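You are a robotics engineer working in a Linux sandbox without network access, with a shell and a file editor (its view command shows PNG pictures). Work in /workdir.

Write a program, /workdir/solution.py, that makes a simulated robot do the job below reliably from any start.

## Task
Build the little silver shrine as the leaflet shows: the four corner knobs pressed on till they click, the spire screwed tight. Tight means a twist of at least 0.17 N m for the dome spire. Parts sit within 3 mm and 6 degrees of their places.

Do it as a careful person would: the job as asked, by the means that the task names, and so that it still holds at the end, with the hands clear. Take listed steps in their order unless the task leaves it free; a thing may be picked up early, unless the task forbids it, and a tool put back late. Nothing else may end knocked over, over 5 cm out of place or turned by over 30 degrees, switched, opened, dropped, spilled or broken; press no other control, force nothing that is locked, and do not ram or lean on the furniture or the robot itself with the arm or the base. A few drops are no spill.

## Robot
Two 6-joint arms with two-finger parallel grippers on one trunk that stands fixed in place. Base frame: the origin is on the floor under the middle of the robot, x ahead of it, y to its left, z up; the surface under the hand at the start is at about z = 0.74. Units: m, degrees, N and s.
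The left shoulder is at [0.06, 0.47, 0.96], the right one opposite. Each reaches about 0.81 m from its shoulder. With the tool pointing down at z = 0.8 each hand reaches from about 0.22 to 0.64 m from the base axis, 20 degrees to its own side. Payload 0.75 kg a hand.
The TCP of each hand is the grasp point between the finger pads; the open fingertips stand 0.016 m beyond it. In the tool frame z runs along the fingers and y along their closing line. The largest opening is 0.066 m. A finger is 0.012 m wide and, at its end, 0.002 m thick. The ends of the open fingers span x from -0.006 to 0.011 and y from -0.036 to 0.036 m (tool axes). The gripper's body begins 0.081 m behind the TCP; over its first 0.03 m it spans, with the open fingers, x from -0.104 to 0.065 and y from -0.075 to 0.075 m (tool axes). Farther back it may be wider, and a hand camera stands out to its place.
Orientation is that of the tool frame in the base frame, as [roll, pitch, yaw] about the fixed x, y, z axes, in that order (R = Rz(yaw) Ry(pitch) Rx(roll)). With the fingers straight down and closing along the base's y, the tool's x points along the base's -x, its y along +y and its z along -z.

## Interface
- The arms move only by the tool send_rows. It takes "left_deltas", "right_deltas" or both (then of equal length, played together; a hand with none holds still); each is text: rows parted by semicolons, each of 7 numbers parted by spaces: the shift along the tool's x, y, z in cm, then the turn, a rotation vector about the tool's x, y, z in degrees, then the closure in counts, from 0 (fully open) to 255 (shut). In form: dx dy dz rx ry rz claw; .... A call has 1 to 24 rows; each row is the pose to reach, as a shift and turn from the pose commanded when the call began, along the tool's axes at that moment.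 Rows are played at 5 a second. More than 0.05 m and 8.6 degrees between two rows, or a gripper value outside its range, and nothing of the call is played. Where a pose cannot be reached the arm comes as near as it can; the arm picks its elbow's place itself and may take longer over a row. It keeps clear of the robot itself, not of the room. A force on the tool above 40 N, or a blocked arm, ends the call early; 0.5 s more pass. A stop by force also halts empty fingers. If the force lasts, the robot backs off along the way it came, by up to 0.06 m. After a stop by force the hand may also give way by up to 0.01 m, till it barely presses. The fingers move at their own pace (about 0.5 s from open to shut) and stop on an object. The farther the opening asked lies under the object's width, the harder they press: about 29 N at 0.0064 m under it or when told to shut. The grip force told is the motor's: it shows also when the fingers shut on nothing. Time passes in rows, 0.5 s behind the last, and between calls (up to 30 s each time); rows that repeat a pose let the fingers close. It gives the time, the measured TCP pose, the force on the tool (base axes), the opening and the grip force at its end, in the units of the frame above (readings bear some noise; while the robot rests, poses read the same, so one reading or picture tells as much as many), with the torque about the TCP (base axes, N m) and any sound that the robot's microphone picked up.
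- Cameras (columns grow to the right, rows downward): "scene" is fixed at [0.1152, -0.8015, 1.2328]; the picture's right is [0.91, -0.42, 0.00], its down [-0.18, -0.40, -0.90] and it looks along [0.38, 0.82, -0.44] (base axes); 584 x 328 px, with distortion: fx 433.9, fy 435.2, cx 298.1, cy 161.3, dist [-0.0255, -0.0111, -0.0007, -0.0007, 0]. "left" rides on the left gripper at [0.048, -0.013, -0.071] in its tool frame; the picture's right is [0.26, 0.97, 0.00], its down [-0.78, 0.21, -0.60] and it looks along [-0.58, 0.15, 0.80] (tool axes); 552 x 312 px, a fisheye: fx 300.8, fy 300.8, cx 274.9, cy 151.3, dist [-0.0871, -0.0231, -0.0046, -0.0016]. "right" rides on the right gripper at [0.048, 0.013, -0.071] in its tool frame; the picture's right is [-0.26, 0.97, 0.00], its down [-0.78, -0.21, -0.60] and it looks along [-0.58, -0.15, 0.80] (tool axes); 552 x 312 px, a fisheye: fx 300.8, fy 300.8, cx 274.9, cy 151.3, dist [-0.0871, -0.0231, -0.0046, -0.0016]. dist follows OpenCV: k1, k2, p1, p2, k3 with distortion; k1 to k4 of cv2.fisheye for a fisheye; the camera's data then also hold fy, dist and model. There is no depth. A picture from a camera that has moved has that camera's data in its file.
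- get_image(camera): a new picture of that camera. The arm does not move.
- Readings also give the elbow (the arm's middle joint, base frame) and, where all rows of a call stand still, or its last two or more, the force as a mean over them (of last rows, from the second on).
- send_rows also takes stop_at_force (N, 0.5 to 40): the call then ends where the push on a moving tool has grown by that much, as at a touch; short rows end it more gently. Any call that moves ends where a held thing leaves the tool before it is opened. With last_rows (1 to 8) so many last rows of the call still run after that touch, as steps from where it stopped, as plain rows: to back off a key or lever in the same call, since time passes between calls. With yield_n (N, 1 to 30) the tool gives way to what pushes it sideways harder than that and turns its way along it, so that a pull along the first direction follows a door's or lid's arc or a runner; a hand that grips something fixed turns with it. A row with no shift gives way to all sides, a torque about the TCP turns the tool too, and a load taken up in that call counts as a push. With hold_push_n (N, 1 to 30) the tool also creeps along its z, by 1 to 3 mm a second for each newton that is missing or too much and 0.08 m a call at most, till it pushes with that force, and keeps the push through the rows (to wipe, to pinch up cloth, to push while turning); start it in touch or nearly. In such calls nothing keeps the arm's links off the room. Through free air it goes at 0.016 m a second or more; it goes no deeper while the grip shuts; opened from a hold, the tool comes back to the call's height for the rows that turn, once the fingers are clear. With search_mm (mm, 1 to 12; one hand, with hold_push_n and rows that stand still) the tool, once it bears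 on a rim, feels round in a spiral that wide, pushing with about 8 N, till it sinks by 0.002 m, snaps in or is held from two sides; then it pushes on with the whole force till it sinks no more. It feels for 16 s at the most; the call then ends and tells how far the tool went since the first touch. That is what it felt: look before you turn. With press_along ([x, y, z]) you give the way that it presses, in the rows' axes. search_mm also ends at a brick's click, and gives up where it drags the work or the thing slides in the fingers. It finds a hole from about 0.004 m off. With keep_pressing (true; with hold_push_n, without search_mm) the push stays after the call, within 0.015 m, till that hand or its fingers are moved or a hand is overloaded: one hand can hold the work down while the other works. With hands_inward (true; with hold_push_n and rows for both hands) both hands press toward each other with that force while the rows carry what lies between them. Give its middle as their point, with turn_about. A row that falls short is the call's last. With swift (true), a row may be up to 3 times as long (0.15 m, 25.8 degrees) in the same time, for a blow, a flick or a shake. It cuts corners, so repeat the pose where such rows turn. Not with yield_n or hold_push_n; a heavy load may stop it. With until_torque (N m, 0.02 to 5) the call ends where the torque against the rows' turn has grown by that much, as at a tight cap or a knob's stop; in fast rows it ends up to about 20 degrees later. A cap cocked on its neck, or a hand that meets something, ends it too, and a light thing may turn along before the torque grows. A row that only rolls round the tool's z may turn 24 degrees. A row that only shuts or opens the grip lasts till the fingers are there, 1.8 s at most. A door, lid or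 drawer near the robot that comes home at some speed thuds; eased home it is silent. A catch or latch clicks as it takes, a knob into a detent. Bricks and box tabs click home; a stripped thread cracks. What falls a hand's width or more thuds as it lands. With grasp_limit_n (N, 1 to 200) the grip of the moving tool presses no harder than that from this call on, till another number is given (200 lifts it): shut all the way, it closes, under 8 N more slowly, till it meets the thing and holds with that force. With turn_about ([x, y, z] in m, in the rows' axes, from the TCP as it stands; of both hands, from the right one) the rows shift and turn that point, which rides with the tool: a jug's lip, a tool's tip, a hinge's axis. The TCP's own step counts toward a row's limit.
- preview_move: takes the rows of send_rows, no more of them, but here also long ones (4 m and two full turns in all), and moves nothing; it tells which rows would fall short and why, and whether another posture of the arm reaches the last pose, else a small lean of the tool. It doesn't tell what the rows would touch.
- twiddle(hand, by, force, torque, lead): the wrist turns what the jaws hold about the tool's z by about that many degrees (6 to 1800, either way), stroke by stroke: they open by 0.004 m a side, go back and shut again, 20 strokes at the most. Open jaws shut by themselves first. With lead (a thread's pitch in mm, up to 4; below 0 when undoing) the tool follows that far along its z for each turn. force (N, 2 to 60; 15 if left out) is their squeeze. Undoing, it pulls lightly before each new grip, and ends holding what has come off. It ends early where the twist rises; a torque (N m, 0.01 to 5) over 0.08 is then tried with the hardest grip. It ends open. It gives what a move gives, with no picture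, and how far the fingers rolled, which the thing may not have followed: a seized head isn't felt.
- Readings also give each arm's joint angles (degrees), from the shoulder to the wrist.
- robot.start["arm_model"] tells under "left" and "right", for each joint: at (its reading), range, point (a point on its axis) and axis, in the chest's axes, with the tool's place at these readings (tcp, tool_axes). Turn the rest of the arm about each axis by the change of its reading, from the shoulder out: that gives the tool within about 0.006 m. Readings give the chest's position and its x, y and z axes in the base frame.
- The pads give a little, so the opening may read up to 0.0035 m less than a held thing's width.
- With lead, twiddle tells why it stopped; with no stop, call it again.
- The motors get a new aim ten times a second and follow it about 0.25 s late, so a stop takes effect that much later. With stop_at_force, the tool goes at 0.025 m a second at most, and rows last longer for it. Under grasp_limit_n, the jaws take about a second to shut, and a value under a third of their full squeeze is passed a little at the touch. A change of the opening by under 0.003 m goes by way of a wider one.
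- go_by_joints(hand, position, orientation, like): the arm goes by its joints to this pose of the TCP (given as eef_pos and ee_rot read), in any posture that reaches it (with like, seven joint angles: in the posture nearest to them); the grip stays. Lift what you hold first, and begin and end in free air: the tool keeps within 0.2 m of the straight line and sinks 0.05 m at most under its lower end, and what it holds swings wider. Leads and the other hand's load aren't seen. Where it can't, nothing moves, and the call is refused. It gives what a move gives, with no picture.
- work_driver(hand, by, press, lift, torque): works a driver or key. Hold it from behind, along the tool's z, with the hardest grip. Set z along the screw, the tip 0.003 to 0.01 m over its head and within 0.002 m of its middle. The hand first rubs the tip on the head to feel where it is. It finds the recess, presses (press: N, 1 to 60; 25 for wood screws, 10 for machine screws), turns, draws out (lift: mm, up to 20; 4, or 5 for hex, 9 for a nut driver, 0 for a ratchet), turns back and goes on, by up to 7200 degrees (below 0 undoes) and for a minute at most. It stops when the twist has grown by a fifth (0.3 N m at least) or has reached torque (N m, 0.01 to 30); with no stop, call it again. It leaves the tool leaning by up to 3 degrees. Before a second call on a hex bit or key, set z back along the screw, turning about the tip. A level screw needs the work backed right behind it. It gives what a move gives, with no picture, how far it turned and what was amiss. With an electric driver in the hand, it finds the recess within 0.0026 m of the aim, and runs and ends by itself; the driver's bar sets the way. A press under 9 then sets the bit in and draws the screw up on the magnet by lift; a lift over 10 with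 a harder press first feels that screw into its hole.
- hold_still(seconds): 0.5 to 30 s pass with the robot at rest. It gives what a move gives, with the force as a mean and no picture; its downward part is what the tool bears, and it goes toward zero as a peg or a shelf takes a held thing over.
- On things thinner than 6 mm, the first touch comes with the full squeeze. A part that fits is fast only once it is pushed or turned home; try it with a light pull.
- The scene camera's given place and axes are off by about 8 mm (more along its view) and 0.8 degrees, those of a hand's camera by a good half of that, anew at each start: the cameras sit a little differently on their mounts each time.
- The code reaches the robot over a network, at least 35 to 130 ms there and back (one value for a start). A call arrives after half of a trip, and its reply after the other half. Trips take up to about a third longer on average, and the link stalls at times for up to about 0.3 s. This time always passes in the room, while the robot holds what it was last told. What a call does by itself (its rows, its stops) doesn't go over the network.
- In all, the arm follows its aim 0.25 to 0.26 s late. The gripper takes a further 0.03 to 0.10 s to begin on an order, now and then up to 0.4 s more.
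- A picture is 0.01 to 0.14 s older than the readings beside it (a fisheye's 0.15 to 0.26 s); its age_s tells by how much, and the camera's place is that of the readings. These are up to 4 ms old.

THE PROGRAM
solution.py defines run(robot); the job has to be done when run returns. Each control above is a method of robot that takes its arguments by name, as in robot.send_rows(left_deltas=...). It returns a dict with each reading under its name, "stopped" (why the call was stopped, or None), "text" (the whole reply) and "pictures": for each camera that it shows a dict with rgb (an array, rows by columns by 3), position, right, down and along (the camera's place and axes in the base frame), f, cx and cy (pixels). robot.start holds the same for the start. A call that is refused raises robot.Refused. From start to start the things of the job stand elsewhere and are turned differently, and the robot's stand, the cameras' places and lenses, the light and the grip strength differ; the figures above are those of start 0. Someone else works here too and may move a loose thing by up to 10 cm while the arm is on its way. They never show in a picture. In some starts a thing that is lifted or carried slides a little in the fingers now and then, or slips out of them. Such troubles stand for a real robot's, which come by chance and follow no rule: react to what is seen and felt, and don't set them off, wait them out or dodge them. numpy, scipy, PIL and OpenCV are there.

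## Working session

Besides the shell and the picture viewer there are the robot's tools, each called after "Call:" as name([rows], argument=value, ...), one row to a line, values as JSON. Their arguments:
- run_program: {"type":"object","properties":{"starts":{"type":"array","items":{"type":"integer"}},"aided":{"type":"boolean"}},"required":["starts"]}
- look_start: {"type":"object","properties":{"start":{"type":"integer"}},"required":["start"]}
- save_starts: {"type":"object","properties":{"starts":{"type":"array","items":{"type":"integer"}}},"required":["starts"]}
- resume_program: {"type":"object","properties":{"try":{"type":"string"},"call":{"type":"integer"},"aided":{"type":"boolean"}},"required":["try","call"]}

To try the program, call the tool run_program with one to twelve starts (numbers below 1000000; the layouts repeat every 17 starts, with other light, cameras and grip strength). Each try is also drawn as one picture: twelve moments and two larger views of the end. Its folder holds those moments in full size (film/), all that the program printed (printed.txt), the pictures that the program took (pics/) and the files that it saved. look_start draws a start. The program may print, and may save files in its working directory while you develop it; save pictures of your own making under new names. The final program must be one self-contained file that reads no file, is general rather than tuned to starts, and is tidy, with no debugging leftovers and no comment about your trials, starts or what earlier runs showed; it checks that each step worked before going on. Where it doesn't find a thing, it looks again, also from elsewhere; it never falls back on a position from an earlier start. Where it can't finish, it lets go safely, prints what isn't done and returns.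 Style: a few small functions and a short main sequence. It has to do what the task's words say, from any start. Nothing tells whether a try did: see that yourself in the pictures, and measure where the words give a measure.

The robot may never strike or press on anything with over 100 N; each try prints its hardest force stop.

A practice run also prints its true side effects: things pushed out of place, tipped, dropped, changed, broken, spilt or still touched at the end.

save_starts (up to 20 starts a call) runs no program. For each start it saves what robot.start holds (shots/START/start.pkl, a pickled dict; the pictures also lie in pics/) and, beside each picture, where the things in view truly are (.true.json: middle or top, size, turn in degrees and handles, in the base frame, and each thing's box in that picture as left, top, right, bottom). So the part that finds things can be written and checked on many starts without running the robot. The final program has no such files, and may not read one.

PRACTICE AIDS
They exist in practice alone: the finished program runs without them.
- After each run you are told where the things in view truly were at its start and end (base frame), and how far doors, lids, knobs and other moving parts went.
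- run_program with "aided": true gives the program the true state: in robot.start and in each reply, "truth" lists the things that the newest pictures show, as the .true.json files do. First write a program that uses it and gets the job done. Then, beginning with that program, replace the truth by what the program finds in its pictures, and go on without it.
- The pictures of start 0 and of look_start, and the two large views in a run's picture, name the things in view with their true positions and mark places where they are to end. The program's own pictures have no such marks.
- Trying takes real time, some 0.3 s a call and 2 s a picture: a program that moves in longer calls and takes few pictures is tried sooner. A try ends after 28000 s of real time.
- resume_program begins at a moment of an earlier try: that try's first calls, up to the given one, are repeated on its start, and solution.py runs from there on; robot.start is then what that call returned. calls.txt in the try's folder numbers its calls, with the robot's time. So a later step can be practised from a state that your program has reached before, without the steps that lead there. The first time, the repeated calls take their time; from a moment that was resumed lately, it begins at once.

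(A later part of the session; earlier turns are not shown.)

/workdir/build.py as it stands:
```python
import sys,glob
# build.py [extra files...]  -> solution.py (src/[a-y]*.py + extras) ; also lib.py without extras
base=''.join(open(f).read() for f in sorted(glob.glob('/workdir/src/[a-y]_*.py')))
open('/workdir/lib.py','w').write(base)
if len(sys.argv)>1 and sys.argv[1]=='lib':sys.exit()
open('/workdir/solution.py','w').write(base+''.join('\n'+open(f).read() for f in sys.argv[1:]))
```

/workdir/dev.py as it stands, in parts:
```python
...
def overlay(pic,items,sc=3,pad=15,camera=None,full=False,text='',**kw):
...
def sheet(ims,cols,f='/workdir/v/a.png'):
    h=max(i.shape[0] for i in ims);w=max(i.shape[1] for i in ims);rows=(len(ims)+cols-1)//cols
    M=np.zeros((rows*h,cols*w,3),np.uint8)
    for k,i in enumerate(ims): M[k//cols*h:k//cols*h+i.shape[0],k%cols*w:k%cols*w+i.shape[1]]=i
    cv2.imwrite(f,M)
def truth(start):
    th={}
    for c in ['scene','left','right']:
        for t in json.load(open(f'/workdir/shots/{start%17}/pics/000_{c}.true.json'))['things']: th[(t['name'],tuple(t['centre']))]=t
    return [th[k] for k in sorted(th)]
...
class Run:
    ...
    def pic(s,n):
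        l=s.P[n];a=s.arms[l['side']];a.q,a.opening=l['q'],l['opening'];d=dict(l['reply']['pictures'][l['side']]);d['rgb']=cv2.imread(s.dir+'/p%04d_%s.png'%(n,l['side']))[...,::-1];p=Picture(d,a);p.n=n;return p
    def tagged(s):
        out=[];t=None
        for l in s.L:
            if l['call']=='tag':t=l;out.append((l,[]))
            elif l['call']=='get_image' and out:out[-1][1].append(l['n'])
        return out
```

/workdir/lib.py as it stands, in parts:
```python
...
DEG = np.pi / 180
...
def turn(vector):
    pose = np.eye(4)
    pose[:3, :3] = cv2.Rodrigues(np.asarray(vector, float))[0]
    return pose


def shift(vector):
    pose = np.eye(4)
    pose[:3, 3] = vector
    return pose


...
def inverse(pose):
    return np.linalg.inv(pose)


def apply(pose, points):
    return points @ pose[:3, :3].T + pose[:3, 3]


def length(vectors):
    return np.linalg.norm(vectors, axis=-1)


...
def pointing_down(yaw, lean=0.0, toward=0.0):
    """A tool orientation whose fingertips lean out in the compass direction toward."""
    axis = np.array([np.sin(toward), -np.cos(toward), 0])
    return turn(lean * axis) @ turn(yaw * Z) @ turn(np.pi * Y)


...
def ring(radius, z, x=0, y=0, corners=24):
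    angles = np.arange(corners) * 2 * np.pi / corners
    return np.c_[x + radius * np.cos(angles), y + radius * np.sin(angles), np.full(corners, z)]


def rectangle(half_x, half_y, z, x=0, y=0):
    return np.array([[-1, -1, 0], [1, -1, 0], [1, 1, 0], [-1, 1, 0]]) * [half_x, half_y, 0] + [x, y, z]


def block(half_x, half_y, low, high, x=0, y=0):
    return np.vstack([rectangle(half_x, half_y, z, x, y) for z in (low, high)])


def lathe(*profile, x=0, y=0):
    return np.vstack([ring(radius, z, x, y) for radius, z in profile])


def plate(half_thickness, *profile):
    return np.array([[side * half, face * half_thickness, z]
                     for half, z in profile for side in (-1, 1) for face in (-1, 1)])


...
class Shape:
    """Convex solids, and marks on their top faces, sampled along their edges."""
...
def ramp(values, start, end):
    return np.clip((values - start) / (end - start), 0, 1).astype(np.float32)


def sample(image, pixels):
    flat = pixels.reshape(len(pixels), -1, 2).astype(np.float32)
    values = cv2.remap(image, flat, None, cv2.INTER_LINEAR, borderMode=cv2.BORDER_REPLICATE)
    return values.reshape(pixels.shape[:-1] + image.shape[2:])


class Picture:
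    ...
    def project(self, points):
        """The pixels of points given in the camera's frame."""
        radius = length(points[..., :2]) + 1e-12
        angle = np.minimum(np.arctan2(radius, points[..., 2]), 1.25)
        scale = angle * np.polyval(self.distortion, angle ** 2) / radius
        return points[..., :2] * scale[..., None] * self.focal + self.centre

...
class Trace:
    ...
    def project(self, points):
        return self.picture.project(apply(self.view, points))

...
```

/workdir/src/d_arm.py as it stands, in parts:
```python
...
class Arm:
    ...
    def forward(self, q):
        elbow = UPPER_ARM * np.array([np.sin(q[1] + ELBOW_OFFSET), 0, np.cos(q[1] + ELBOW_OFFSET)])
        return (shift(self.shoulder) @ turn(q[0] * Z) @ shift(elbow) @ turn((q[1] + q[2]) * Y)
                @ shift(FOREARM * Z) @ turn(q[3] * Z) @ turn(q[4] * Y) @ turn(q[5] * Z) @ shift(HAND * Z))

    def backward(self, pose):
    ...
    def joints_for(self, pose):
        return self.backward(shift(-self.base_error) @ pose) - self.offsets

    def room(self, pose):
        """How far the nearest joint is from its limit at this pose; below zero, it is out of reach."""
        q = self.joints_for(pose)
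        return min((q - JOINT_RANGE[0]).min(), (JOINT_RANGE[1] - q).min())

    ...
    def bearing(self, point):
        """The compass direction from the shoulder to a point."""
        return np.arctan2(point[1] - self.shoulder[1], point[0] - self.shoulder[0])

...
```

```bash
cd /workdir; export OMP_NUM_THREADS=1; cat > src/e_parts.py <<'E'


# ------------------------------------------------------------------- parts
# Each part's frame stands on the middle of its foot. The plinth's steps are at its -y side.

CORNERS = [(x, y) for y in (37, -37) for x in (-47, 47)]

PLINTH = Shape("silver",
               [block(70, 60, 0, 8), block(60, 50, 8, 22), block(66, 56, 22, 26), block(22, 14, 0, 10, y=-64),
                block(22, 8.8, 10, 18, y=-58.8), lathe((2.9, 26), (2.9, 35), y=-4.5), block(23.4, 5, 26, 38, y=41)]
               + [block(5, 16.3, 26, 38, x=x) for x in (-51.5, 51.5)]
               + [lathe((10.2, 26), (10.2, 38), x=x, y=y) for x, y in CORNERS],
               [rectangle(21, 2.4, 38, y=41)] + [rectangle(2.4, 13.9, 38, x=x) for x in (-51.5, 51.5)]
               + [ring(5.6, 38, x, y) for x, y in CORNERS], spacing=2.5, creases=True)
SEAT = Shape("gold", [lathe((20.6, 0), (20.6, 3.5), (17.5, 6)), lathe((17.5, 6), (21.2, 15), (21.2, 17.9), (17.4, 19.2))],
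             [ring(17.4, 19.2)], spacing=2)
PANEL = Shape("gold", [plate(1.8, (20, 0), (20, 13)), plate(1.8, (29, 13), (29, 53.7), (22.3, 71.7), (0, 87))], spacing=2)
RAILING = Shape("gold", [plate(1.7, (13, 0), (13, 13)), plate(1.7, (22, 13), (22, 36), (0, 45.3))])
PILLAR = Shape("silver", [lathe((5.1, 0), (5.1, 10.2)), lathe((9.7, 10.2), (9.7, 15.1), (7.4, 17.1)),
                          lathe((7.4, 15), (7.4, 90.4)), lathe((7.4, 90.4), (9.9, 94.5), (9.9, 99)),
                          lathe((3, 99), (3, 111.2), (1.2, 114.1))], [ring(9.9, 99)])
ROOF = Shape("silver", [block(66.4, 56.3, 0, 4.6), lathe((25.3, 4.6), (25.3, 20)), lathe((2.9, 20), (2.9, 69))],
             [ring(4.1, 4.6, x, y) for x, y in CORNERS] + [ring(25.3, 20)], spacing=2.5)
KNOB = Shape("gold", [lathe((8.1, 0), (8.1, 11.2), (4.7, 15.1)), lathe((4.7, 15.1), (6.2, 18.5), (1.1, 27))], spacing=1)
DOME = Shape("silver", [lathe((24.5, 0), (28.7, 6.3), (28.4, 17.7), (21.6, 27), (11.8, 35)), lathe((11.8, 35), (11.3, 38.1))],
             [ring(11.3, 38.1), ring(3.6, 38.1)], spacing=2)
SPIRE = Shape("gold", [lathe((12.8, 0), (12.8, 12.9), (6.6, 14.9)), lathe((6.6, 14.9), (10.9, 24.5), (1, 50.1))])
E
python3 build.py lib
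cat > s1.py <<'E'
from dev import *
import sys
r=Run(sys.argv[1]);aim={};q={}
def rq(a,rep):
    P=shift(rep[a.side+'_eef_pos']);P[:3,:3]=Rotation.from_euler('xyz',rep[a.side+'_ee_rot'],degrees=True).as_matrix();return a.backward(P)
for l in r.L:
    if l['call']=='tag':
        if l['name']!='side':print('==',l['name'])
        continue
    if l['call'] in('start','get_image'):continue
    A=l['args']
    if l['call']=='go_by_joints':
        h=A['hand'];a=r.arms[h];P=shift(A['position']);P[:3,:3]=Rotation.from_euler('xyz',A['orientation'],degrees=True).as_matrix();aim[h]=a.backward(P);q[h]=rq(a,l['reply']);continue
    h='right' if 'right_deltas' in A else 'left';a=r.arms[h];rows=np.array([x.split() for x in A[h+'_deltas'].split(';')],float)
    new=a.backward(a.forward(aim[h])@shift(rows[-1,:3]/100)@turn(rows[-1,3:6]*DEG));qq=rq(a,l['reply'])
    if int(sys.argv[2])<=l['n']<=int(sys.argv[3]):print(l['n'],h[0],len(rows),'%.1f'%l['reply']['time_s'],'daim',(new-aim[h])/DEG,'dq',(qq-q[h])/DEG,'lag',(qq-new)/DEG)
    aim[h]=qq if l['reply']['stopped'] else new;q[h]=qq
E
python3 s1.py 008_start8 28 152 | cut -c1-190 | grep -v ' l '
```

```text
== pillar
30 r 5 63.8 daim [ 21.24  23.77  -7.37   0.45 -16.01 -12.89] dq [ 20.93  22.09  -6.06   0.61 -15.8  -12.21] lag [ 0.07 -0.37  1.12 -0.12  0.07  0.55]
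31 r 7 65.8 daim [ -0.32   5.92  11.    -0.53 -15.4   -0.3 ] dq [ -0.28   6.19   9.88  -0.47 -15.36  -0.79] lag [ 0.11 -0.1   0.01 -0.07  0.1   0.07]
33 r 3 67.1 daim [ 0.05  3.46  3.21  0.5  -6.94  0.8 ] dq [-0.03  3.43  3.18  0.6  -6.81  0.69] lag [ 0.03 -0.13 -0.03  0.04  0.23 -0.04]
35 r 5 68.8 daim [ 0.08  4.54  2.44 -0.5  -6.95 -0.5 ] dq [-0.09  4.69  2.16 -0.59 -6.63 -0.65] lag [-0.14  0.01 -0.31 -0.05  0.54 -0.19]
37 r 4 70.5 daim [-0.  0.  0.  0. -0. -0.] dq [-0.02 -0.01  0.08  0.14 -0.36 -0.22] lag [-0.17 -0.   -0.23  0.09  0.18 -0.41]
39 r 6 72.4 daim [ 0.2  -7.47 -3.95  0.5   8.6   0.66] dq [ 0.31 -5.59 -2.82  0.3   8.1   1.06] lag [-0.05  1.88  0.91 -0.11 -0.32 -0.01]
41 r 6 74.3 daim [ -0.11  -8.66 -12.69  -0.14  21.35  -0.66] dq [  0.04  -8.79 -12.69  -0.08  21.49  -0.25] lag [ 0.1   1.74  0.91 -0.05 -0.18  0.4 ]
42 r 7 76.2 daim [ 18.13  35.95 -46.6   -0.06  12.85  52.93] dq [ 17.81  34.37 -46.33   0.02  12.47  52.02] lag [-0.21  0.16  1.17  0.03 -0.56 -0.5 ]
46 r 14 85.1 daim [  0.05  -0.11  -0.17  -0.08   0.23 -90.5 ] dq [ -0.58   0.67  -0.98  -0.45   0.74 -89.07] lag [-0.84  0.94  0.36 -0.34 -0.06  0.93]
50 r 17 90.5 daim [-16.91 -19.76  48.38  76.13 -43.85  23.62] dq [-16.08 -18.28  47.78  75.63 -43.38  22.8 ] lag [-0.01  2.42 -0.23 -0.85  0.41  0.1 ]
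55 r 10 100.3 daim [ -1.48 -16.24  -1.6  -76.35  30.77  14.45] dq [ -1.41 -16.89  -0.43 -74.89  29.87  14.01] lag [ 0.05  1.77  0.95  0.62 -0.49 -0.34]
56 r 8 102.5 daim [  0.1   12.2   14.6   -0.37 -24.     0.09] dq [  0.21  10.62  13.48  -1.2  -23.28   0.86] lag [ 0.16  0.18 -0.18 -0.22  0.23  0.44]
57 r 2 103.5 daim [-0.1  -2.2   0.08  0.87  0.66 -0.77] dq [-0.02 -0.53  0.32  0.77  0.3  -1.1 ] lag [ 0.24  1.85  0.06 -0.31 -0.12  0.11]
58 r 2 104.5 daim [-0.08  2.2  -1.18  0.06 -0.66  0.69] dq [-0.17  0.4  -0.3   0.1  -0.6   0.46] lag [ 0.14  0.05  0.94 -0.27 -0.07 -0.11]
59 r 2 105.5 daim [ 0.4   0.    1.1  -0.56  0.66 -0.5 ] dq [ 0.1   0.16 -0.01 -0.1   0.66 -0.53] lag [-0.15  0.21 -0.17  0.19 -0.07 -0.15]
60 r 6 107.2 daim [-0.01  3.77  2.06  0.06 -6.41  0.5 ] dq [ 0.02  3.43  2.24 -0.12 -6.17  0.48] lag [-0.12 -0.13  0.02  0.01  0.17 -0.17]
61 r 3 109.0 daim [ 0.  0.  0. -0.  0.  0.] dq [-0.    0.04 -0.04  0.    0.09  0.1 ] lag [-0.13 -0.09 -0.02  0.01  0.27 -0.07]
62 r 5 110.6 daim [ -0.02 -12.87 -10.09   0.44  20.25  -0.5 ] dq [ -0.01 -11.    -9.2    0.39  19.59  -0.6 ] lag [-0.11  1.78  0.87 -0.04 -0.39 -0.17]
63 r 2 111.6 daim [-0.02 -2.94 -6.56 -0.5   9.56  0.5 ] dq [ 0.11 -3.02 -6.47 -0.36  9.59  0.79] lag [ 0.01  1.7   0.97  0.1  -0.36  0.12]
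64 r 5 113.2 daim [-21.28 -21.11   8.61   0.5   13.57  13.4 ] dq [-20.85 -21.56   7.62   0.15  13.57  13.1 ] lag [ 0.44  1.25 -0.02 -0.25 -0.36 -0.17]
== panel
65 r 13 116.4 daim [  8.62  56.07 -53.59  -0.    -2.07 -82.2 ] dq [  7.92  54.93 -52.59   0.34  -1.66 -81.88] lag [-0.25  0.11  0.98  0.09  0.05  0.15]
66 r 7 118.4 daim [  0.09   3.62  14.34  -0.5  -16.85   0.5 ] dq [  0.26   3.8   13.46  -0.65 -16.99   0.34] lag [-0.08  0.29  0.1  -0.06 -0.09 -0.01]
68 r 3 119.7 daim [-0.41  2.51  2.78  0.5  -5.29 -0.5 ] dq [-0.27  2.24  2.96  0.56 -5.31 -0.5 ] lag [ 0.06  0.03  0.28  0.   -0.1  -0.01]
69 r 2 120.7 daim [ 0.32  0.02 -1.1  -0.5   0.66  0.5 ] dq [ 0.09  0.22 -0.66 -0.27  0.65  0.2 ] lag [-0.17  0.22  0.72  0.24 -0.11 -0.31]
71 r 5 122.4 daim [ 0.01  3.02  3.03  0.01 -5.63  0.06] dq [ 0.08  3.11  2.07 -0.25 -4.98  0.17] lag [-0.1   0.32 -0.23 -0.03  0.54 -0.21]
73 r 4 124.1 daim [ 0.  0.  0. -0.  0.  0.] dq [ 0.    0.02  0.05  0.   -0.07  0.  ] lag [-0.09  0.34 -0.19 -0.03  0.47 -0.2 ]
75 r 6 126.0 daim [-0.08 -5.64 -3.37  0.49  6.37 -0.11] dq [-0.07 -3.38 -2.08  0.38  5.53  0.1 ] lag [-0.08  2.59  1.1  -0.14 -0.37  0.01]
77 r 7 128.1 daim [ -0.01  -6.07 -15.78  -0.11  21.45  -0.45] dq [  0.06  -5.94 -16.01  -0.02  21.74  -0.24] lag [-0.01  2.72  0.87 -0.05 -0.07  0.22]
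78 r 14 131.5 daim [ 30.81   3.53  -1.51  -0.09   0.34 121.23] dq [ 30.67   1.28  -1.84  -0.07   0.5  120.77] lag [-0.15  0.47  0.55 -0.04  0.09 -0.24]
82 r 14 140.1 daim [ -0.01  -2.2    1.1   -0.01  -0.16 -90.5 ] dq [  0.11  -0.06   0.74  -0.02  -0.32 -89.9 ] lag [-0.03  2.62  0.19 -0.04 -0.08  0.36]
86 r 18 145.9 daim [-16.85 -18.04  47.1   75.97 -43.21  23.62] dq [-16.67 -18.39  47.01  75.68 -43.15  22.94] lag [ 0.15  2.27  0.1  -0.34 -0.02 -0.32]
91 r 18 157.4 daim [-14.19  19.25 -46.58 -76.26  42.99 -54.35] dq [-14.11  17.13 -45.49 -75.65  42.7  -53.52] lag [ 0.23  0.15  1.2   0.28 -0.31  0.52]
92 r 8 159.6 daim [ -0.07   6.53  17.45  -0.03 -23.54  -0.27] dq [ -0.22   6.5   16.47  -0.27 -23.16  -0.88] lag [ 0.08  0.12  0.21  0.04  0.07 -0.1 ]
93 r 2 160.6 daim [ 0.39 -2.2  -1.1   0.53  0.66  0.77] dq [ 0.2   0.01 -0.51  0.33  0.48  0.56] lag [-0.11  2.33  0.8  -0.16 -0.11 -0.3 ]
94 r 2 161.5 daim [-0.32 -0.08  1.1  -0.5  -0.66  0.05] dq [-0.11 -0.05  0.56 -0.14 -0.57  0.15] lag [ 0.1   2.37  0.26  0.2  -0.03 -0.2 ]
95 r 2 162.5 daim [ 0.32 -0.03 -1.1   0.5   0.66 -0.55] dq [ 0.11  0.02 -0.28  0.04  0.36 -0.11] lag [-0.11  2.42  1.08 -0.26 -0.33  0.24]
96 r 6 164.3 daim [-0.05  4.86  2.66  0.01 -4.76  0.01] dq [-0.01  2.5   1.89 -0.03 -4.48 -0.03] lag [-0.08  0.06  0.31 -0.3  -0.05  0.19]
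97 r 3 165.7 daim [ 0.  0.  0. -0. -0.  0.] dq [ 0.01  0.05 -0.01  0.04  0.05 -0.01] lag [-0.07  0.11  0.3  -0.25  0.    0.18]
98 r 6 167.5 daim [-0.04 -9.34 -8.88 -0.01 15.58  0.06] dq [ 0.09 -6.9  -8.17 -0.   15.16  0.1 ] lag [ 0.06  2.55  1.01 -0.25 -0.42  0.22]
99 r 2 168.4 daim [ -0.23  -2.24 -10.14  -0.    12.15  -0.04] dq [ -0.13  -2.29 -10.15   0.1   12.18  -0.04] lag [ 0.16  2.5   1.   -0.15 -0.39  0.22]
100 r 13 171.6 daim [ -8.3  -53.82  53.61  -0.1    1.35  82.18] dq [ -8.24 -54.97  52.35  -0.01   1.72  81.95] lag [ 0.21  1.35 -0.26 -0.06 -0.02 -0.  ]
== railing
101 r 13 174.9 daim [ -3.12  53.63 -49.27  -0.09  -3.73 -93.57] dq [ -3.31  52.22 -47.71  -0.06  -3.83 -93.22] lag [ 0.02 -0.06  1.3  -0.03 -0.12  0.35]
102 r 9 177.3 daim [  0.19   6.88  16.63  -0.03 -22.29  -0.1 ] dq [  0.02   6.96  15.58   0.1  -22.34  -0.29] lag [-0.14  0.02  0.25  0.1  -0.17  0.15]
104 r 3 178.7 daim [ 0.18  3.09  1.86 -0.28 -5.04  0.6 ] dq [ 0.3   3.27  1.87 -0.42 -4.96  0.47] lag [-0.03  0.2   0.25 -0.04 -0.09  0.03]
105 r 2 179.7 daim [-0.32 -2.23 -1.1   0.5   0.66 -0.5 ] dq [-0.33  0.02 -0.48  0.62  0.56 -0.64] lag [-0.04  2.45  0.87  0.08 -0.19 -0.12]
106 r 2 180.6 daim [ 0.32 -0.2   1.1  -0.5  -0.66  0.5 ] dq [ 0.19 -0.3   0.63 -0.55 -0.65  0.57] lag [-0.16  2.36  0.4   0.03 -0.18 -0.04]
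107 r 2 181.6 daim [ 0.    2.4  -1.1   0.5   0.66 -0.5 ] dq [ 0.05  0.09 -0.34  0.4   0.39 -0.65] lag [-0.11  0.04  1.17 -0.07 -0.45 -0.19]
109 r 5 183.3 daim [-0.05  3.65  2.16 -0.5  -5.37  0.5 ] dq [ 0.04  3.75  1.17 -0.24 -4.98  0.44] lag [-0.01  0.14  0.17  0.19 -0.06 -0.25]
111 r 4 185.5 daim [ 0. -0.  0.  0. -0.  0.] dq [ 0.03  0.23  0.09 -0.19 -0.08  0.03] lag [ 0.01  0.37  0.26 -0.   -0.15 -0.22]
113 r 6 187.4 daim [-0.12 -6.34 -2.38  0.5   6.07 -0.03] dq [-0.05 -4.07 -1.69  0.23  5.82  0.35] lag [ 0.08  2.64  0.95 -0.27 -0.4   0.16]
115 r 9 189.9 daim [ -0.07  -9.84 -17.17   0.02  26.69  -0.47] dq [ -0.06  -9.94 -17.34   0.11  27.05  -0.38] lag [ 0.09  2.53  0.79 -0.18 -0.05  0.25]
116 r 14 193.3 daim [ 42.34   6.27  -5.94  -0.09   2.19 132.6 ] dq [ 42.06   4.08  -6.16   0.16   2.36 132.27] lag [-0.19  0.34  0.57  0.07  0.12 -0.08]
120 r 14 201.8 daim [  0.03  -0.29   1.1   -0.25  -0.66 -90.5 ] dq [ -3.04   0.15   0.49  -1.29  -0.62 -84.41] lag [-3.25  0.79 -0.04 -0.97  0.16  6.01]
124 r 18 207.5 daim [-16.89 -19.58  47.1   76.8  -42.96  23.62] dq [-13.52 -18.21  47.13  77.27 -43.11  17.73] lag [ 0.12  2.16 -0.02 -0.5   0.    0.12]
129 r 18 219.0 daim [-25.55  16.19 -42.26 -76.98  41.36 -65.72] dq [-25.4   14.27 -41.47 -76.33  41.23 -65.18] lag [ 0.28  0.24  0.77  0.16 -0.13  0.66]
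130 r 10 221.6 daim [ -0.12  10.43  18.69   0.09 -28.68  -0.41] dq [ -0.33  10.5   17.69  -0.04 -28.16  -1.06] lag [ 0.07  0.31 -0.23  0.02  0.39  0.01]
131 r 2 222.6 daim [ 0.44 -2.2   0.13  0.41 -0.06  0.91] dq [ 0.27 -0.08  0.4   0.34 -0.38  0.49] lag [-0.1   2.43  0.05 -0.05  0.07 -0.41]
132 r 2 223.5 daim [-0.32 -0.18 -1.23 -0.5   0.72  0.16] dq [-0.04  0.02 -0.62 -0.47  0.68  0.61] lag [ 0.18  2.63  0.65 -0.02  0.03  0.04]
133 r 2 224.5 daim [-0.02 -0.2   1.1   0.5  -0.66 -0.66] dq [-0.08 -0.27  0.46  0.51 -0.59 -0.34] lag [ 0.12  2.56  0.01 -0.01  0.1   0.36]
134 r 6 226.3 daim [ 0.06  5.63  0.84 -0.5  -3.89 -0.11] dq [-0.02  3.19  1.   -0.31 -4.12 -0.48] lag [ 0.04  0.13  0.17  0.17 -0.13 -0.  ]
135 r 3 227.7 daim [-0.  0. -0. -0.  0.  0.] dq [ 0.01  0.16  0.01 -0.05  0.14  0.04] lag [0.06 0.29 0.17 0.12 0.01 0.04]
136 r 6 229.5 daim [  0.06 -11.21  -6.26   0.13  14.83   0.61] dq [-0.   -8.81 -5.72 -0.11 14.74  0.6 ] lag [-0.01  2.69  0.71 -0.11 -0.08  0.02]
137 r 3 230.7 daim [  0.07  -4.91 -13.27   0.37  17.73  -0.5 ] dq [  0.01  -5.32 -12.73   0.37  17.36  -0.45] lag [-0.07  2.28  1.25 -0.12 -0.45  0.07]
138 r 13 233.8 daim [  3.22 -50.77  49.27  -0.13   3.13  93.57] dq [  3.25 -51.71  47.8   -0.08   3.47  93.27] lag [-0.04  1.34 -0.22 -0.07 -0.11 -0.23]
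== knob
139 r 11 236.7 daim [ 19.47  68.84 -74.82  -0.05  -3.67 -13.9 ] dq [ 19.34  67.58 -73.52  -0.08  -3.4  -13.4 ] lag [-0.17  0.09  1.08 -0.09  0.16  0.27]
140 r 11 239.4 daim [  0.01  14.96   2.17   0.02 -17.13  -0.02] dq [  0.11  15.29   1.75   0.09 -17.14  -0.43] lag [-0.07  0.42  0.65 -0.03  0.16 -0.14]
142 r 3 240.8 daim [-0.33  2.39  3.25 -0.34 -4.55  0.52] dq [-0.23  2.22  2.96 -0.41 -4.77  0.6 ] lag [ 0.03  0.24  0.36 -0.1  -0.07 -0.06]
143 r 2 241.7 daim [ 0.32 -2.2  -1.1   0.5   0.66 -0.5 ] dq [ 0.16 -0.08 -1.26  0.57  1.13 -0.37] lag [-0.13  2.37  0.2  -0.02  0.4   0.07]
144 r 2 242.7 daim [-0.32 -0.11  1.1  -0.5  -0.72  0.5 ] dq [-0.04 -0.01  0.46 -0.28 -0.76  0.36] lag [ 0.15  2.47 -0.44  0.2   0.36 -0.07]
145 r 2 243.7 daim [ 0.01 -0.11  0.33  0.5   0.72 -0.5 ] dq [-0.04  0.    0.75  0.15  0.44 -0.09] lag [ 0.1   2.58 -0.02 -0.15  0.08  0.34]
147 r 5 245.4 daim [ 0.05  5.51  0.47 -0.1  -4.55 -0.09] dq [ 0.01  2.94  0.91  0.18 -4.34 -0.42] lag [0.05 0.01 0.42 0.12 0.29 0.  ]
149 r 4 247.1 daim [ 0. -0.  0.  0.  0.  0.] dq [-0.21  0.17 -0.32 -0.17  0.06 -0.22] lag [-0.15  0.17  0.1  -0.04  0.36 -0.22]
151 r 6 249.1 daim [ 0.26 -5.68 -2.12 -0.11  5.16  0.59] dq [ 0.33 -2.8  -1.1  -0.06  4.49  0.88] lag [-0.08  3.05  1.12  0.01 -0.31  0.08]
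== spire
== seat
== dome
== roof
```

```bash
cd /workdir; export OMP_NUM_THREADS=1; cat > t9.py <<'E'
from dev import *
R=np.array([.06,-.47]);L=np.array([.06,.47])
for s in range(17):
    out=[]
    for t in truth(s):
        n=t['name'].split()[-1]
        if n in('pillar','panel'):continue
        c=np.array(t['centre'][:2]);d=length(c-R)
        if n in('knob','railing') and d<.56 and not t['tilt']:continue
        out.append('%s(%d,%d)%s R%d%s%s'%(n[:3],c[0]*1e3,c[1]*1e3,'' if abs(t['foot_top_z'][0]-.752)<.002 else 'z%d'%(t['foot_top_z'][0]*1e3),d*1e3,' L%d'%(length(c-L)*1e3) if d>.54 else '',' T%d'%t['tilt'] if t['tilt'] else ''))
    print(s,' '.join(out))
E
python3 t9.py; cat runs/008_start8/printed.txt | head -30; python3 - <<'E'
import pickle
L=pickle.load(open('/workdir/runs/008_start8/log.pkl','rb'))
print([(t['name'],t['centre'],t['size'],t['yaw']) for t in L[0]['reply']['truth']][-6:]); print(L[0]['reply'].keys()); print(L[5]['reply'].keys())
E
```

```text
0 kno(596,-282) R568 L923 spi(443,-42) R574 L639 dom(314,109) R632 L441 sea(438,74) R662 L547 pli(388,-174) R441 roo(577,77) R752 L649 rai(590,-35) R685 L732
1 kno(590,-160)z740 R614 L823 spi(328,165)z731 R689 L406 T98 dom(394,-23) R558 L595 sea(316,69) R596 L475 pli(398,-226) R416 roo(521,39) R686 L631 rai(540,-85) R615 L733
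2 kno(638,-304)z740 R601 L966 spi(439,221)z733 R788 L453 T99 dom(328,182)z738 R704 L393 T25 sea(318,-263) R330 pli(436,-150) R493 roo(487,21) R650 L619 rai(590,-35) R685 L732
3 kno(641,-403)z740 R584 L1048 spi(486,-31) R611 L657 dom(295,92)z737 R609 L445 T29 sea(523,-265) R506 pli(436,-150) R493 roo(566,75) R743 L641 rai(590,-35) R685 L732
4 kno(364,-539)z736 R311 T86 spi(313,140)z740 R660 L415 dom(347,72) R613 L490 sea(275,-176) R364 pli(452,-143) R510 roo(475,35) R653 L601 rai(540,-85) R615 L733
5 kno(592,-349)z736 R545 L976 T86 spi(278,-83) R444 dom(316,34) R565 L505 sea(582,-179)z739 R597 L832 T35 pli(391,-183) R438 roo(344,192)z740 R720 L397 T7 rai(540,-35) R647 L696
6 kno(653,-290) R619 L963 spi(440,45) R640 L570 dom(378,65) R622 L514 sea(545,-337) R502 pli(538,-120) R592 L759 roo(575,85) R757 L643 rai(630,-385) R576 L1027 rai(640,-35) R725 L769
7 kno(285,-411)z736 R232 T86 spi(336,25) R566 L523 dom(569,-231) R562 L866 sea(336,-55) R498 pli(371,-235) R389 roo(395,147)z740 R702 L465 T6 rai(590,-85) R655 L767
8 kno(573,-140) R609 L797 spi(572,63) R739 L654 dom(265,134) R637 L393 sea(500,-181) R526 pli(386,-150) R456 roo(454,62) R662 L567 rai(540,-35) R647 L696
9 spi(274,-96) R430 dom(290,10) R532 sea(378,123) R672 L470 pli(440,-87) R539 roo(475,85) R693 L566 rai(540,-35) R647 L696
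10 spi(298,-65) R469 dom(389,-28) R551 L596 sea(570,-203) R575 L844 pli(349,-182) R408 roo(356,94) R636 L478 rai(540,-35) R647 L696
11 spi(260,-126) R397 dom(279,200)z740 R704 L347 sea(402,-24) R562 L600 pli(382,-146) R456 roo(532,79) R724 L612 rai(540,-35) R647 L696
12 kno(605,-243) R590 L897 spi(332,123) R652 L440 dom(439,208)z740 R776 L460 sea(412,-22) R569 L604 pli(442,-147) R500 roo(449,82) R675 L549 rai(590,-35) R685 L732
13 spi(369,97) R645 L484 dom(347,195)z738 R724 L397 T16 sea(434,-20) R585 L616 pli(421,-166) R471 roo(475,85) R693 L566 rai(540,-35) R647 L696
14 kno(652,-344)z735 R605 L1006 T104 spi(452,191)z729 R768 L481 T98 dom(354,155)z740 R690 L430 sea(352,-253) R363 pli(480,-180) R510 roo(525,35) R686 L636 rai(590,-85) R655 L767
15 spi(418,141)z740 R708 L486 dom(385,5) R575 L567 sea(316,40) R570 L500 pli(536,-203) R545 L824 roo(500,-11) R635 L651 rai(590,-85) R655 L767
16 spi(291,111)z740 R625 L426 dom(411,-5) R582 L590 sea(298,-344)z739 R269 T37 pli(407,-162) R463 roo(541,27) R691 L653 rai(590,-85) R655 L767
{'plinth': 1, 'seat': 1, 'panel': 1, 'railing': 2, 'pillar': 4, 'roof': 1, 'dome': 1, 'knob': 4, 'spire': 1}
right mount 0.95 [ -1.54  -0.04  -3.49   0.59  -4.21 -10.8 ]
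6 0.72 0.97 [ -3.8    1.08 -11.25   0.14  -0.05  -0.8 ]
8 0.74 0.99 [-0.83  0.57 -8.96  0.59 -0.17 -1.04]
10 0.7 0.96 [ 0.89  2.73 -7.84  0.95  0.   -1.27]
12 0.78 1.0 [ -4.58   3.76 -10.79  -0.     0.25  -0.59]
left mount 0.9 [ 6.5   1.64 -4.3  -2.3  -0.31 -2.05]
18 0.62 0.97 [ -8.18  -6.67 -12.18  -1.28   0.81   1.84]
20 0.58 1.0 [ -3.44  -8.11 -10.3   -2.04   0.81   2.09]
22 0.59 0.99 [ -6.41 -10.01 -11.06  -2.63   1.09   1.46]
24 0.49 1.0 [ -1.35 -10.26  -5.39  -1.99   0.75   2.3 ]
27 0.54 1.0 [  3.96 -11.36  -5.44  -1.69   2.1    3.05]
[[-0.21  0.11  0.33 -0.4   0.33 -0.05]
 [-0.28  0.19  0.05 -0.43 -0.03  0.01]
 [-0.33  0.03  0.32 -0.07 -0.48 -0.18]
 [-0.06  0.29  0.36  0.19  0.71  0.15]
 [ 0.21  0.5  -0.01 -0.51 -0.13  0.06]
 [ 0.05 -0.    0.32 -0.38 -0.1  -0.22]
 [-0.38  0.05  0.37 -0.57  0.15 -0.2 ]
 [ 0.14 -0.05 -0.05  0.17  0.21  0.23]
 [ 0.1  -0.18  0.68  0.09  0.53  0.11]]
[ 0.1   0.54 -0.28 -0.42  0.79 -1.  ] [-0.05 -0.05  5.04]
[ 0.    0.46 -0.15  1.2   1.44  1.74] [0.05 0.05 5.27]
plinth [ 395. -150.  752.    0.    0.  -90.] [ 393.29 -149.65  751.7     0.02   -0.23  -89.73]
pillar right [ 323.29 -289.65  851.    -53.24  171.95    0.  ]
    settle 0 [ 0.27 -0.24  0.11 -0.23 -0.08  0.46]
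    at [-1.33  1.18  0.01  0.27 -0.   -0.47] [0.7 0.7 3.5]
    shut 0.0148 33.5 [-1.82  0.57  0.23  0.01  0.19 -0.57]
    up 0.0146
    settle 2 [ 0.49  0.47  0.6   0.23 -0.26 -0.44]
[('fluted dome', [0.265, 0.134, 0.771], [0.055, 0.055, 0.038], -109.0), ('corner knob', [0.486, -0.24, 0.765], [0.016, 0.016, 0.027], -83.0), ('corner knob', [0.57, -0.395, 0.765], [0.016, 0.016, 0.027], 85.0), ('corner knob', [0.573, -0.14, 0.765], [0.016, 0.016, 0.027], 52.0), ('corner knob', [0.266, -0.439, 0.765], [0.016, 0.016, 0.027], -119.0), ('dome spire', [0.572, 0.063, 0.777], [0.025, 0.025, 0.05], 88.0)]
dict_keys(['stopped', 'text', 'time_s', 'left_eef_pos', 'left_ee_rot', 'left_contact_force', 'left_wrist_torque', 'left_gripper_width', 'left_grasp_force', 'left_joint angles', 'left_elbow', 'right_eef_pos', 'right_ee_rot', 'right_contact_force', 'right_wrist_torque', 'right_gripper_width', 'right_grasp_force', 'right_joint angles', 'right_elbow', 'chest position', 'chest axes', 'truth', 'pictures', 'arm_model'])
dict_keys(['stopped', 'text', 'time_s', 'left_eef_pos', 'left_ee_rot', 'left_contact_force', 'left_mean force', 'left_wrist_torque', 'left_gripper_width', 'left_grasp_force', 'left_joint angles', 'left_elbow', 'right_eef_pos', 'right_ee_rot', 'right_contact_force', 'right_mean force', 'right_wrist_torque', 'right_gripper_width', 'right_grasp_force', 'right_joint angles', 'right_elbow', "right joints allow a turn about the tool's z of", 'chest position', 'chest axes', 'truth', 'pictures'])
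```

```bash
cd /workdir; export OMP_NUM_THREADS=1; python3 - <<'E'
import pickle
L=pickle.load(open('/workdir/runs/008_start8/log.pkl','rb'))
print(L[5]['reply']['text'][:1500])
print(L[0]['reply']['arm_model']['right']['range'])
E
cat > t10.py <<'E'
from dev import *
r=Run('008_start8')
# project hand boxes into side pictures to check the hand model
T=r.tagged();ims=[]
box=lambda x0,x1,y,z0,z1:np.array([[x,s*y,z] for x in(x0,x1) for s in(-1,1) for z in(z0,z1)],float)
for t,ns in T:
    if t['name']=='side' and ns[0] in(44,48,52,164,278,306,310,202,240):
        p=r.pic(ns[0]);p.free[:]=1
        items=[(Shape('dark',[b],spacing=2,creases=True),t['tool']) for b in(box(-35,35,75,-81,-115),box(-104,65,38,-81,-130),box(30,66,30,-58,-90))]
        ims.append(overlay(p,items,sc=1.1,full=True,text=str(ns[0])))
sheet(ims,3)
E
python3 t10.py
```

```text
time_s: 8.7
left_eef_pos: [0.2661, 0.4215, 1.0674]
left_ee_rot: [-179.3, 1.9, 179.9]
left_contact_force: [4.6, -0.1, 2.3]
left_mean force: [5.08, -0.53, 2.51]
left_wrist_torque: [-0.02, 0.11, -0.07]
left_gripper_width: 0.0658
left_grasp_force: 0.0
left_joint angles: [13.1, -29.3, 0.0, 116.2, 0.3, 91.1, 12.9]
left_elbow: [-0.0299, 0.4923, 1.2502]
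right_eef_pos: [0.3028, -0.1396, 0.9514]
right_ee_rot: [153.8, -0.3, 133.8]
right_contact_force: [0.2, 1.4, 3.1]
right_mean force: [-0.07, 0.63, 3.37]
right_wrist_torque: [-0.18, 0.06, -0.02]
right_gripper_width: 0.0661
right_grasp_force: 0.1
right_joint angles: [56.2, -1.2, 0.0, 117.0, -8.2, 38.8, 107.6]
right_elbow: [0.0877, -0.4258, 1.2611]
right joints allow a turn about the tool's z of: [60.0, -280.0]
chest position: [0.0, 0.0, 0.9601]
chest axes: [[1.0, 0.0, 0.0], [0.0, 1.0, 0.0], [0.0, 0.0, 1.0]]
[[-175.0, 175.0], [-104.0, 70.0], [0.0, 0.0], [2.0, 178.0], [-175.0, 175.0], [-105.0, 126.0], [-175.0, 175.0]]
```

View /workdir/v/a.png

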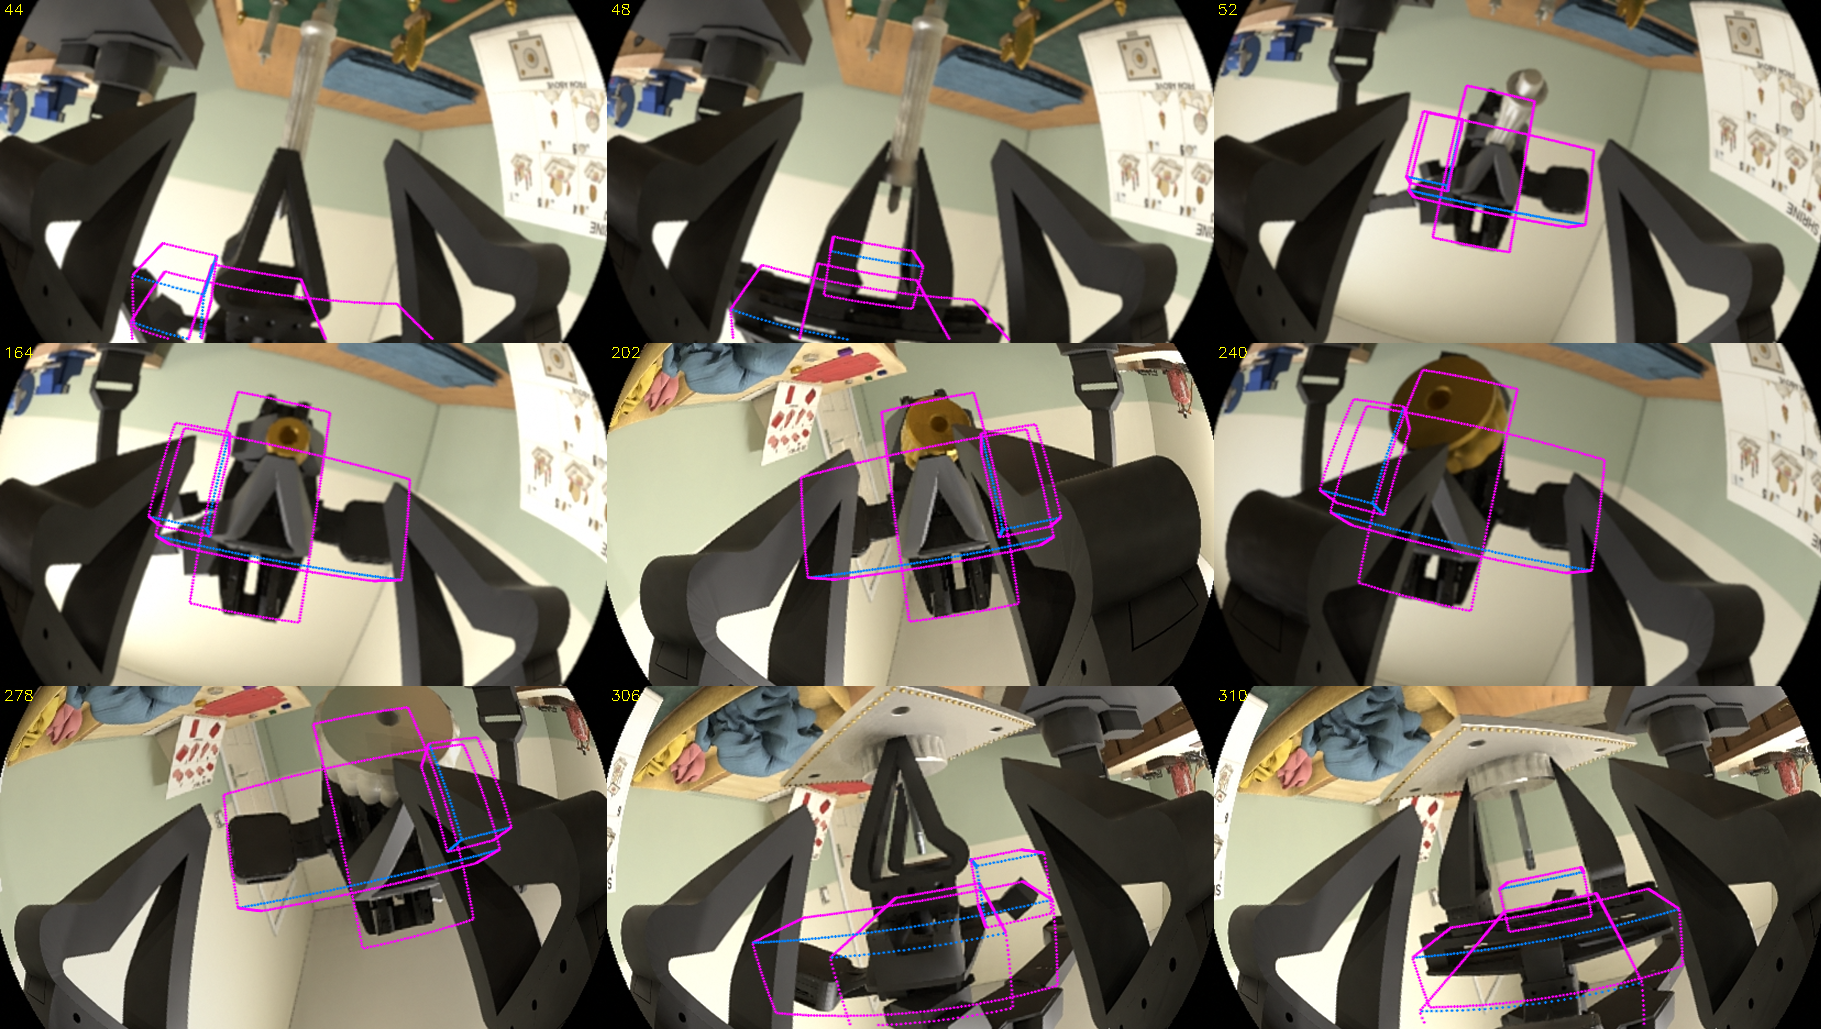

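```bash
cd /workdir; export OMP_NUM_THREADS=1; cat > t11.py <<'E'
from dev import *
r=Run('008_start8');P={'right':r.pic(6),'left':r.pic(18)}
gx,gy=np.meshgrid(np.arange(.20,.70,.01),np.arange(-.62,.29,.01),indexing='ij');G=np.stack([gx,gy,gx*0+.765],-1).reshape(-1,3)
def cov(side,T):
    p=P[side];c=apply(inverse(T@p.arm.mount),G);u=p.project(c);f=cv2.erode(p.free,np.ones((15,15),np.uint8))
    return sample(f,u)*(u>0).all(1)*(u<p.size).all(1)*ramp(length(c),.56,.38)
def pattern(views):
    C=0
    for side in P:
        a=P[side].arm
        for b,rad,yaw,lean,z in views[side]:
            b=b*DEG*a.sign;T=shift([*(a.shoulder[:2]+rad*np.array([np.cos(b),np.sin(b)])),z])@pointing_down(b+yaw*DEG*a.sign,lean*DEG,b)
            if a.room(T)<0:print('unreachable',side,b/DEG,rad,a.joints_for(T)/DEG)
            C=C+cov(side,T)
    return C
def show(C):
    C=C.reshape(gx.shape);print('frac>=1,2,3',[(C>=k).mean().round(2) for k in(.9,1.8,2.7)])
    for row in C[::-3]:print(''.join(str(min(9,int(v+.3))) for v in row[::-1][::1]))
V={'right':[(-15,.22,0,0,1.0),(15,.2,0,0,1.0),(45,.25,0,0,1.0),(65,.32,0,0,1.0),(55,.48,0,5,1.0),(35,.42,0,5,1.0),(15,.42,0,5,1.0),(-5,.42,0,5,1.0)],
   'left':[(25,.25,0,0,1.0),(55,.27,0,0,1.0),(72,.42,0,5,1.0),(52,.45,0,5,1.0),(32,.42,0,5,1.0)]}
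show(pattern(V))
cands=[]
for side in P:
    a=P[side].arm
    for b in range(-20,85,10):
        for rad in(.2,.28,.36,.44,.52,.58):
            for yaw in(-90,-45,0,45,90):
                for lean in(0,15):
                    bb=b*DEG*a.sign;T=shift([*(a.shoulder[:2]+rad*np.array([np.cos(bb),np.sin(bb)])),1.0])@pointing_down(bb+yaw*DEG*a.sign,lean*DEG,bb)
                    if a.room(T)>0 and .2<T[0,3]<.55:cands.append(((side,b,rad,yaw,lean),cov(side,T)))
M=np.array([c for _,c in cands]);ch=[]
val=lambda C:(1-np.exp(-C/1.3)).sum(-1)
for k in range(14):ch.append(int(val(M[ch].sum(0)+M).argmax()))
for rep in range(3):
    for k in range(14):ch[k]=int(val(M[ch[:k]+ch[k+1:]].sum(0)+M).argmax())
print(sorted(cands[i][0] for i in ch));show(M[ch].sum(0))
E
python3 t11.py
```

```text
frac>=1,2,3 [np.float64(0.9), np.float64(0.7), np.float64(0.42)]
0011111111000000000000000000000000000000000001111111111111111111111111112221111111111111111
0011111111101111111111111101111111100000011111111122211111111111111111111211111111111111111
1111111111111111111111111122111111111111111222222222332222211111122222222221122222211222222
1222222222222111111111111222211111111111112222222222232333333333332222222322222333333322222
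2222222222233222222222121122221111111111222222223333333433344433333333333333344433333222222
2223333333333333222221222222222111111222222222222333333433333344444443333344344444433332222
3333333333333444332222333332233322222444444444444444444444443333333333223333354444433333332
3333344444444444333333333333333333333344444444444455554442222222222222222223334333222333333
3334444444344444444444444333333334433334433333333433333443321111111122221111112221111111222
2122223334444444455555555554444444445444444322223222222233222222222222222222223221111111111
2211211222224455555555555555555555555554322111112222333333343333444443222222233322221111112
2221111122222222334456666666555545554333322211122222222222333444433333333333333332223322222
2221111111122223333344445666666643333333333322222222222222222222222223333333333332222222222
2222222222222233444444556666655554444322333333333333332221112222222222211111222222222222222
2222222222222222244444555434333333333333333223333333322222222222111111111111111111222222222
1111112222222233333333332222233333333333333333343322222211000000000000000000000000000012222
0001111111222333222222222222222233333333333343322222200000000000000000000000000000000000000
[('left', 30, 0.36, 90, 0), ('left', 30, 0.44, 90, 0), ('left', 40, 0.52, 90, 0), ('left', 50, 0.52, 0, 0), ('left', 50, 0.58, -90, 15), ('left', 70, 0.52, -45, 0), ('right', 10, 0.36, -45, 0), ('right', 20, 0.36, -45, 0), ('right', 20, 0.44, -90, 15), ('right', 20, 0.44, -45, 0), ('right', 30, 0.28, 0, 0), ('right', 30, 0.52, -90, 15), ('right', 60, 0.28, -45, 0), ('right', 60, 0.28, -45, 0)]
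frac>=1,2,3 [np.float64(0.99), np.float64(0.94), np.float64(0.76)]
0011122222222222221112221111211122222222221222222110011122222332222222222223322222222111111
1112223333333322222223332212222212333333222234322222222112223332333222333333333332222221111
1222223333333332222233333333222212333333333323333222222222223334444333333444333333322222211
1122233333333333322333333433333333333334443333444444332222343334444444334444444333333322211
1122233344444444443333334433333333334442222222344434444434555545555444445444444443332222222
1222344444444444445543333333334444332333333333344445544444455566655444555554444333333332222
1222333333444444454433333333444333222233333334334444444454456665555444555555333344433333322
0111333333333335444443333444444322222233333333333334444444345556655444444444444433332222222
0112222222233333444444444444443344444444333333333444433344454445445444333444555543333222211
1122222222335554444444444554333333433333333334443444444333444543333434444444443333332111222
1222223444455555555445445554444442224443333333323444444444555533233334334444444443333222111
2333334445555555555554444444444443333344333332222344444444555333332233323344555555444444333
3333345455555555444544443333444433333333443222223333444445555333333333444344544444433333333
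3333454444444554444333433333332333333332224444444344444455554444444443333332334444433333322
3444454444444433433333223333323333444333335555555444333434444444444433333222223444433333322
4433323343333223333343333455555555444555555555443333333333333444444444333332212223333222222
3322211111121112222222223333444333333335544444333333333333333222333333333333222122333222211
```

```bash
cd /workdir; export OMP_NUM_THREADS=1; cat >> t11.py <<'E'
print('stations')
for yaws in((-80,0,80),(-60,60),(-100,-35,35,100)):
    cands=[]
    for side in P:
        a=P[side].arm
        for x in np.arange(.25,.56,.05):
            for y in np.arange(-.5,.31,.05):
                c=np.array([x,y,1.0]);Ts=[shift(c)@pointing_down(a.bearing(c)+w*DEG) for w in yaws]
                if min(map(a.room,Ts))>0 and y*a.sign<.06:cands.append(((side,round(x,2),round(y,2)),sum(cov(side,T) for T in Ts)))
    M=np.array([c for _,c in cands]);n={3:5,2:7,4:4}[len(yaws)];ch=[]
    for k in range(n):ch.append(int(val(M[ch].sum(0)+M).argmax()))
    for rep in range(3):
        for k in range(n):ch[k]=int(val(M[ch[:k]+ch[k+1:]].sum(0)+M).argmax())
    print(yaws,[(cands[i][0][0],float(cands[i][0][1]),float(cands[i][0][2])) for i in ch]);show(M[ch].sum(0))
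E
python3 t11.py | sed -n '/stations/,$p' | grep -v '^[0-9]*$'
```

```text
stations
(-80, 0, 80) [('right', 0.4, -0.05), ('right', 0.35, -0.2), ('left', 0.4, 0.1), ('right', 0.3, -0.45), ('right', 0.5, -0.5)]
frac>=1,2,3 [np.float64(0.99), np.float64(0.86), np.float64(0.62)]
(-60, 60) [('right', 0.35, -0.15), ('right', 0.45, -0.4), ('right', 0.35, -0.05), ('right', 0.45, -0.45), ('left', 0.35, 0.1), ('right', 0.25, -0.4), ('left', 0.4, 0.2)]
frac>=1,2,3 [np.float64(0.97), np.float64(0.86), np.float64(0.58)]
(-100, -35, 35, 100) [('left', 0.3, -0.0), ('left', 0.45, 0.15), ('right', 0.45, -0.4), ('right', 0.35, -0.4)]
frac>=1,2,3 [np.float64(0.99), np.float64(0.92), np.float64(0.71)]
```

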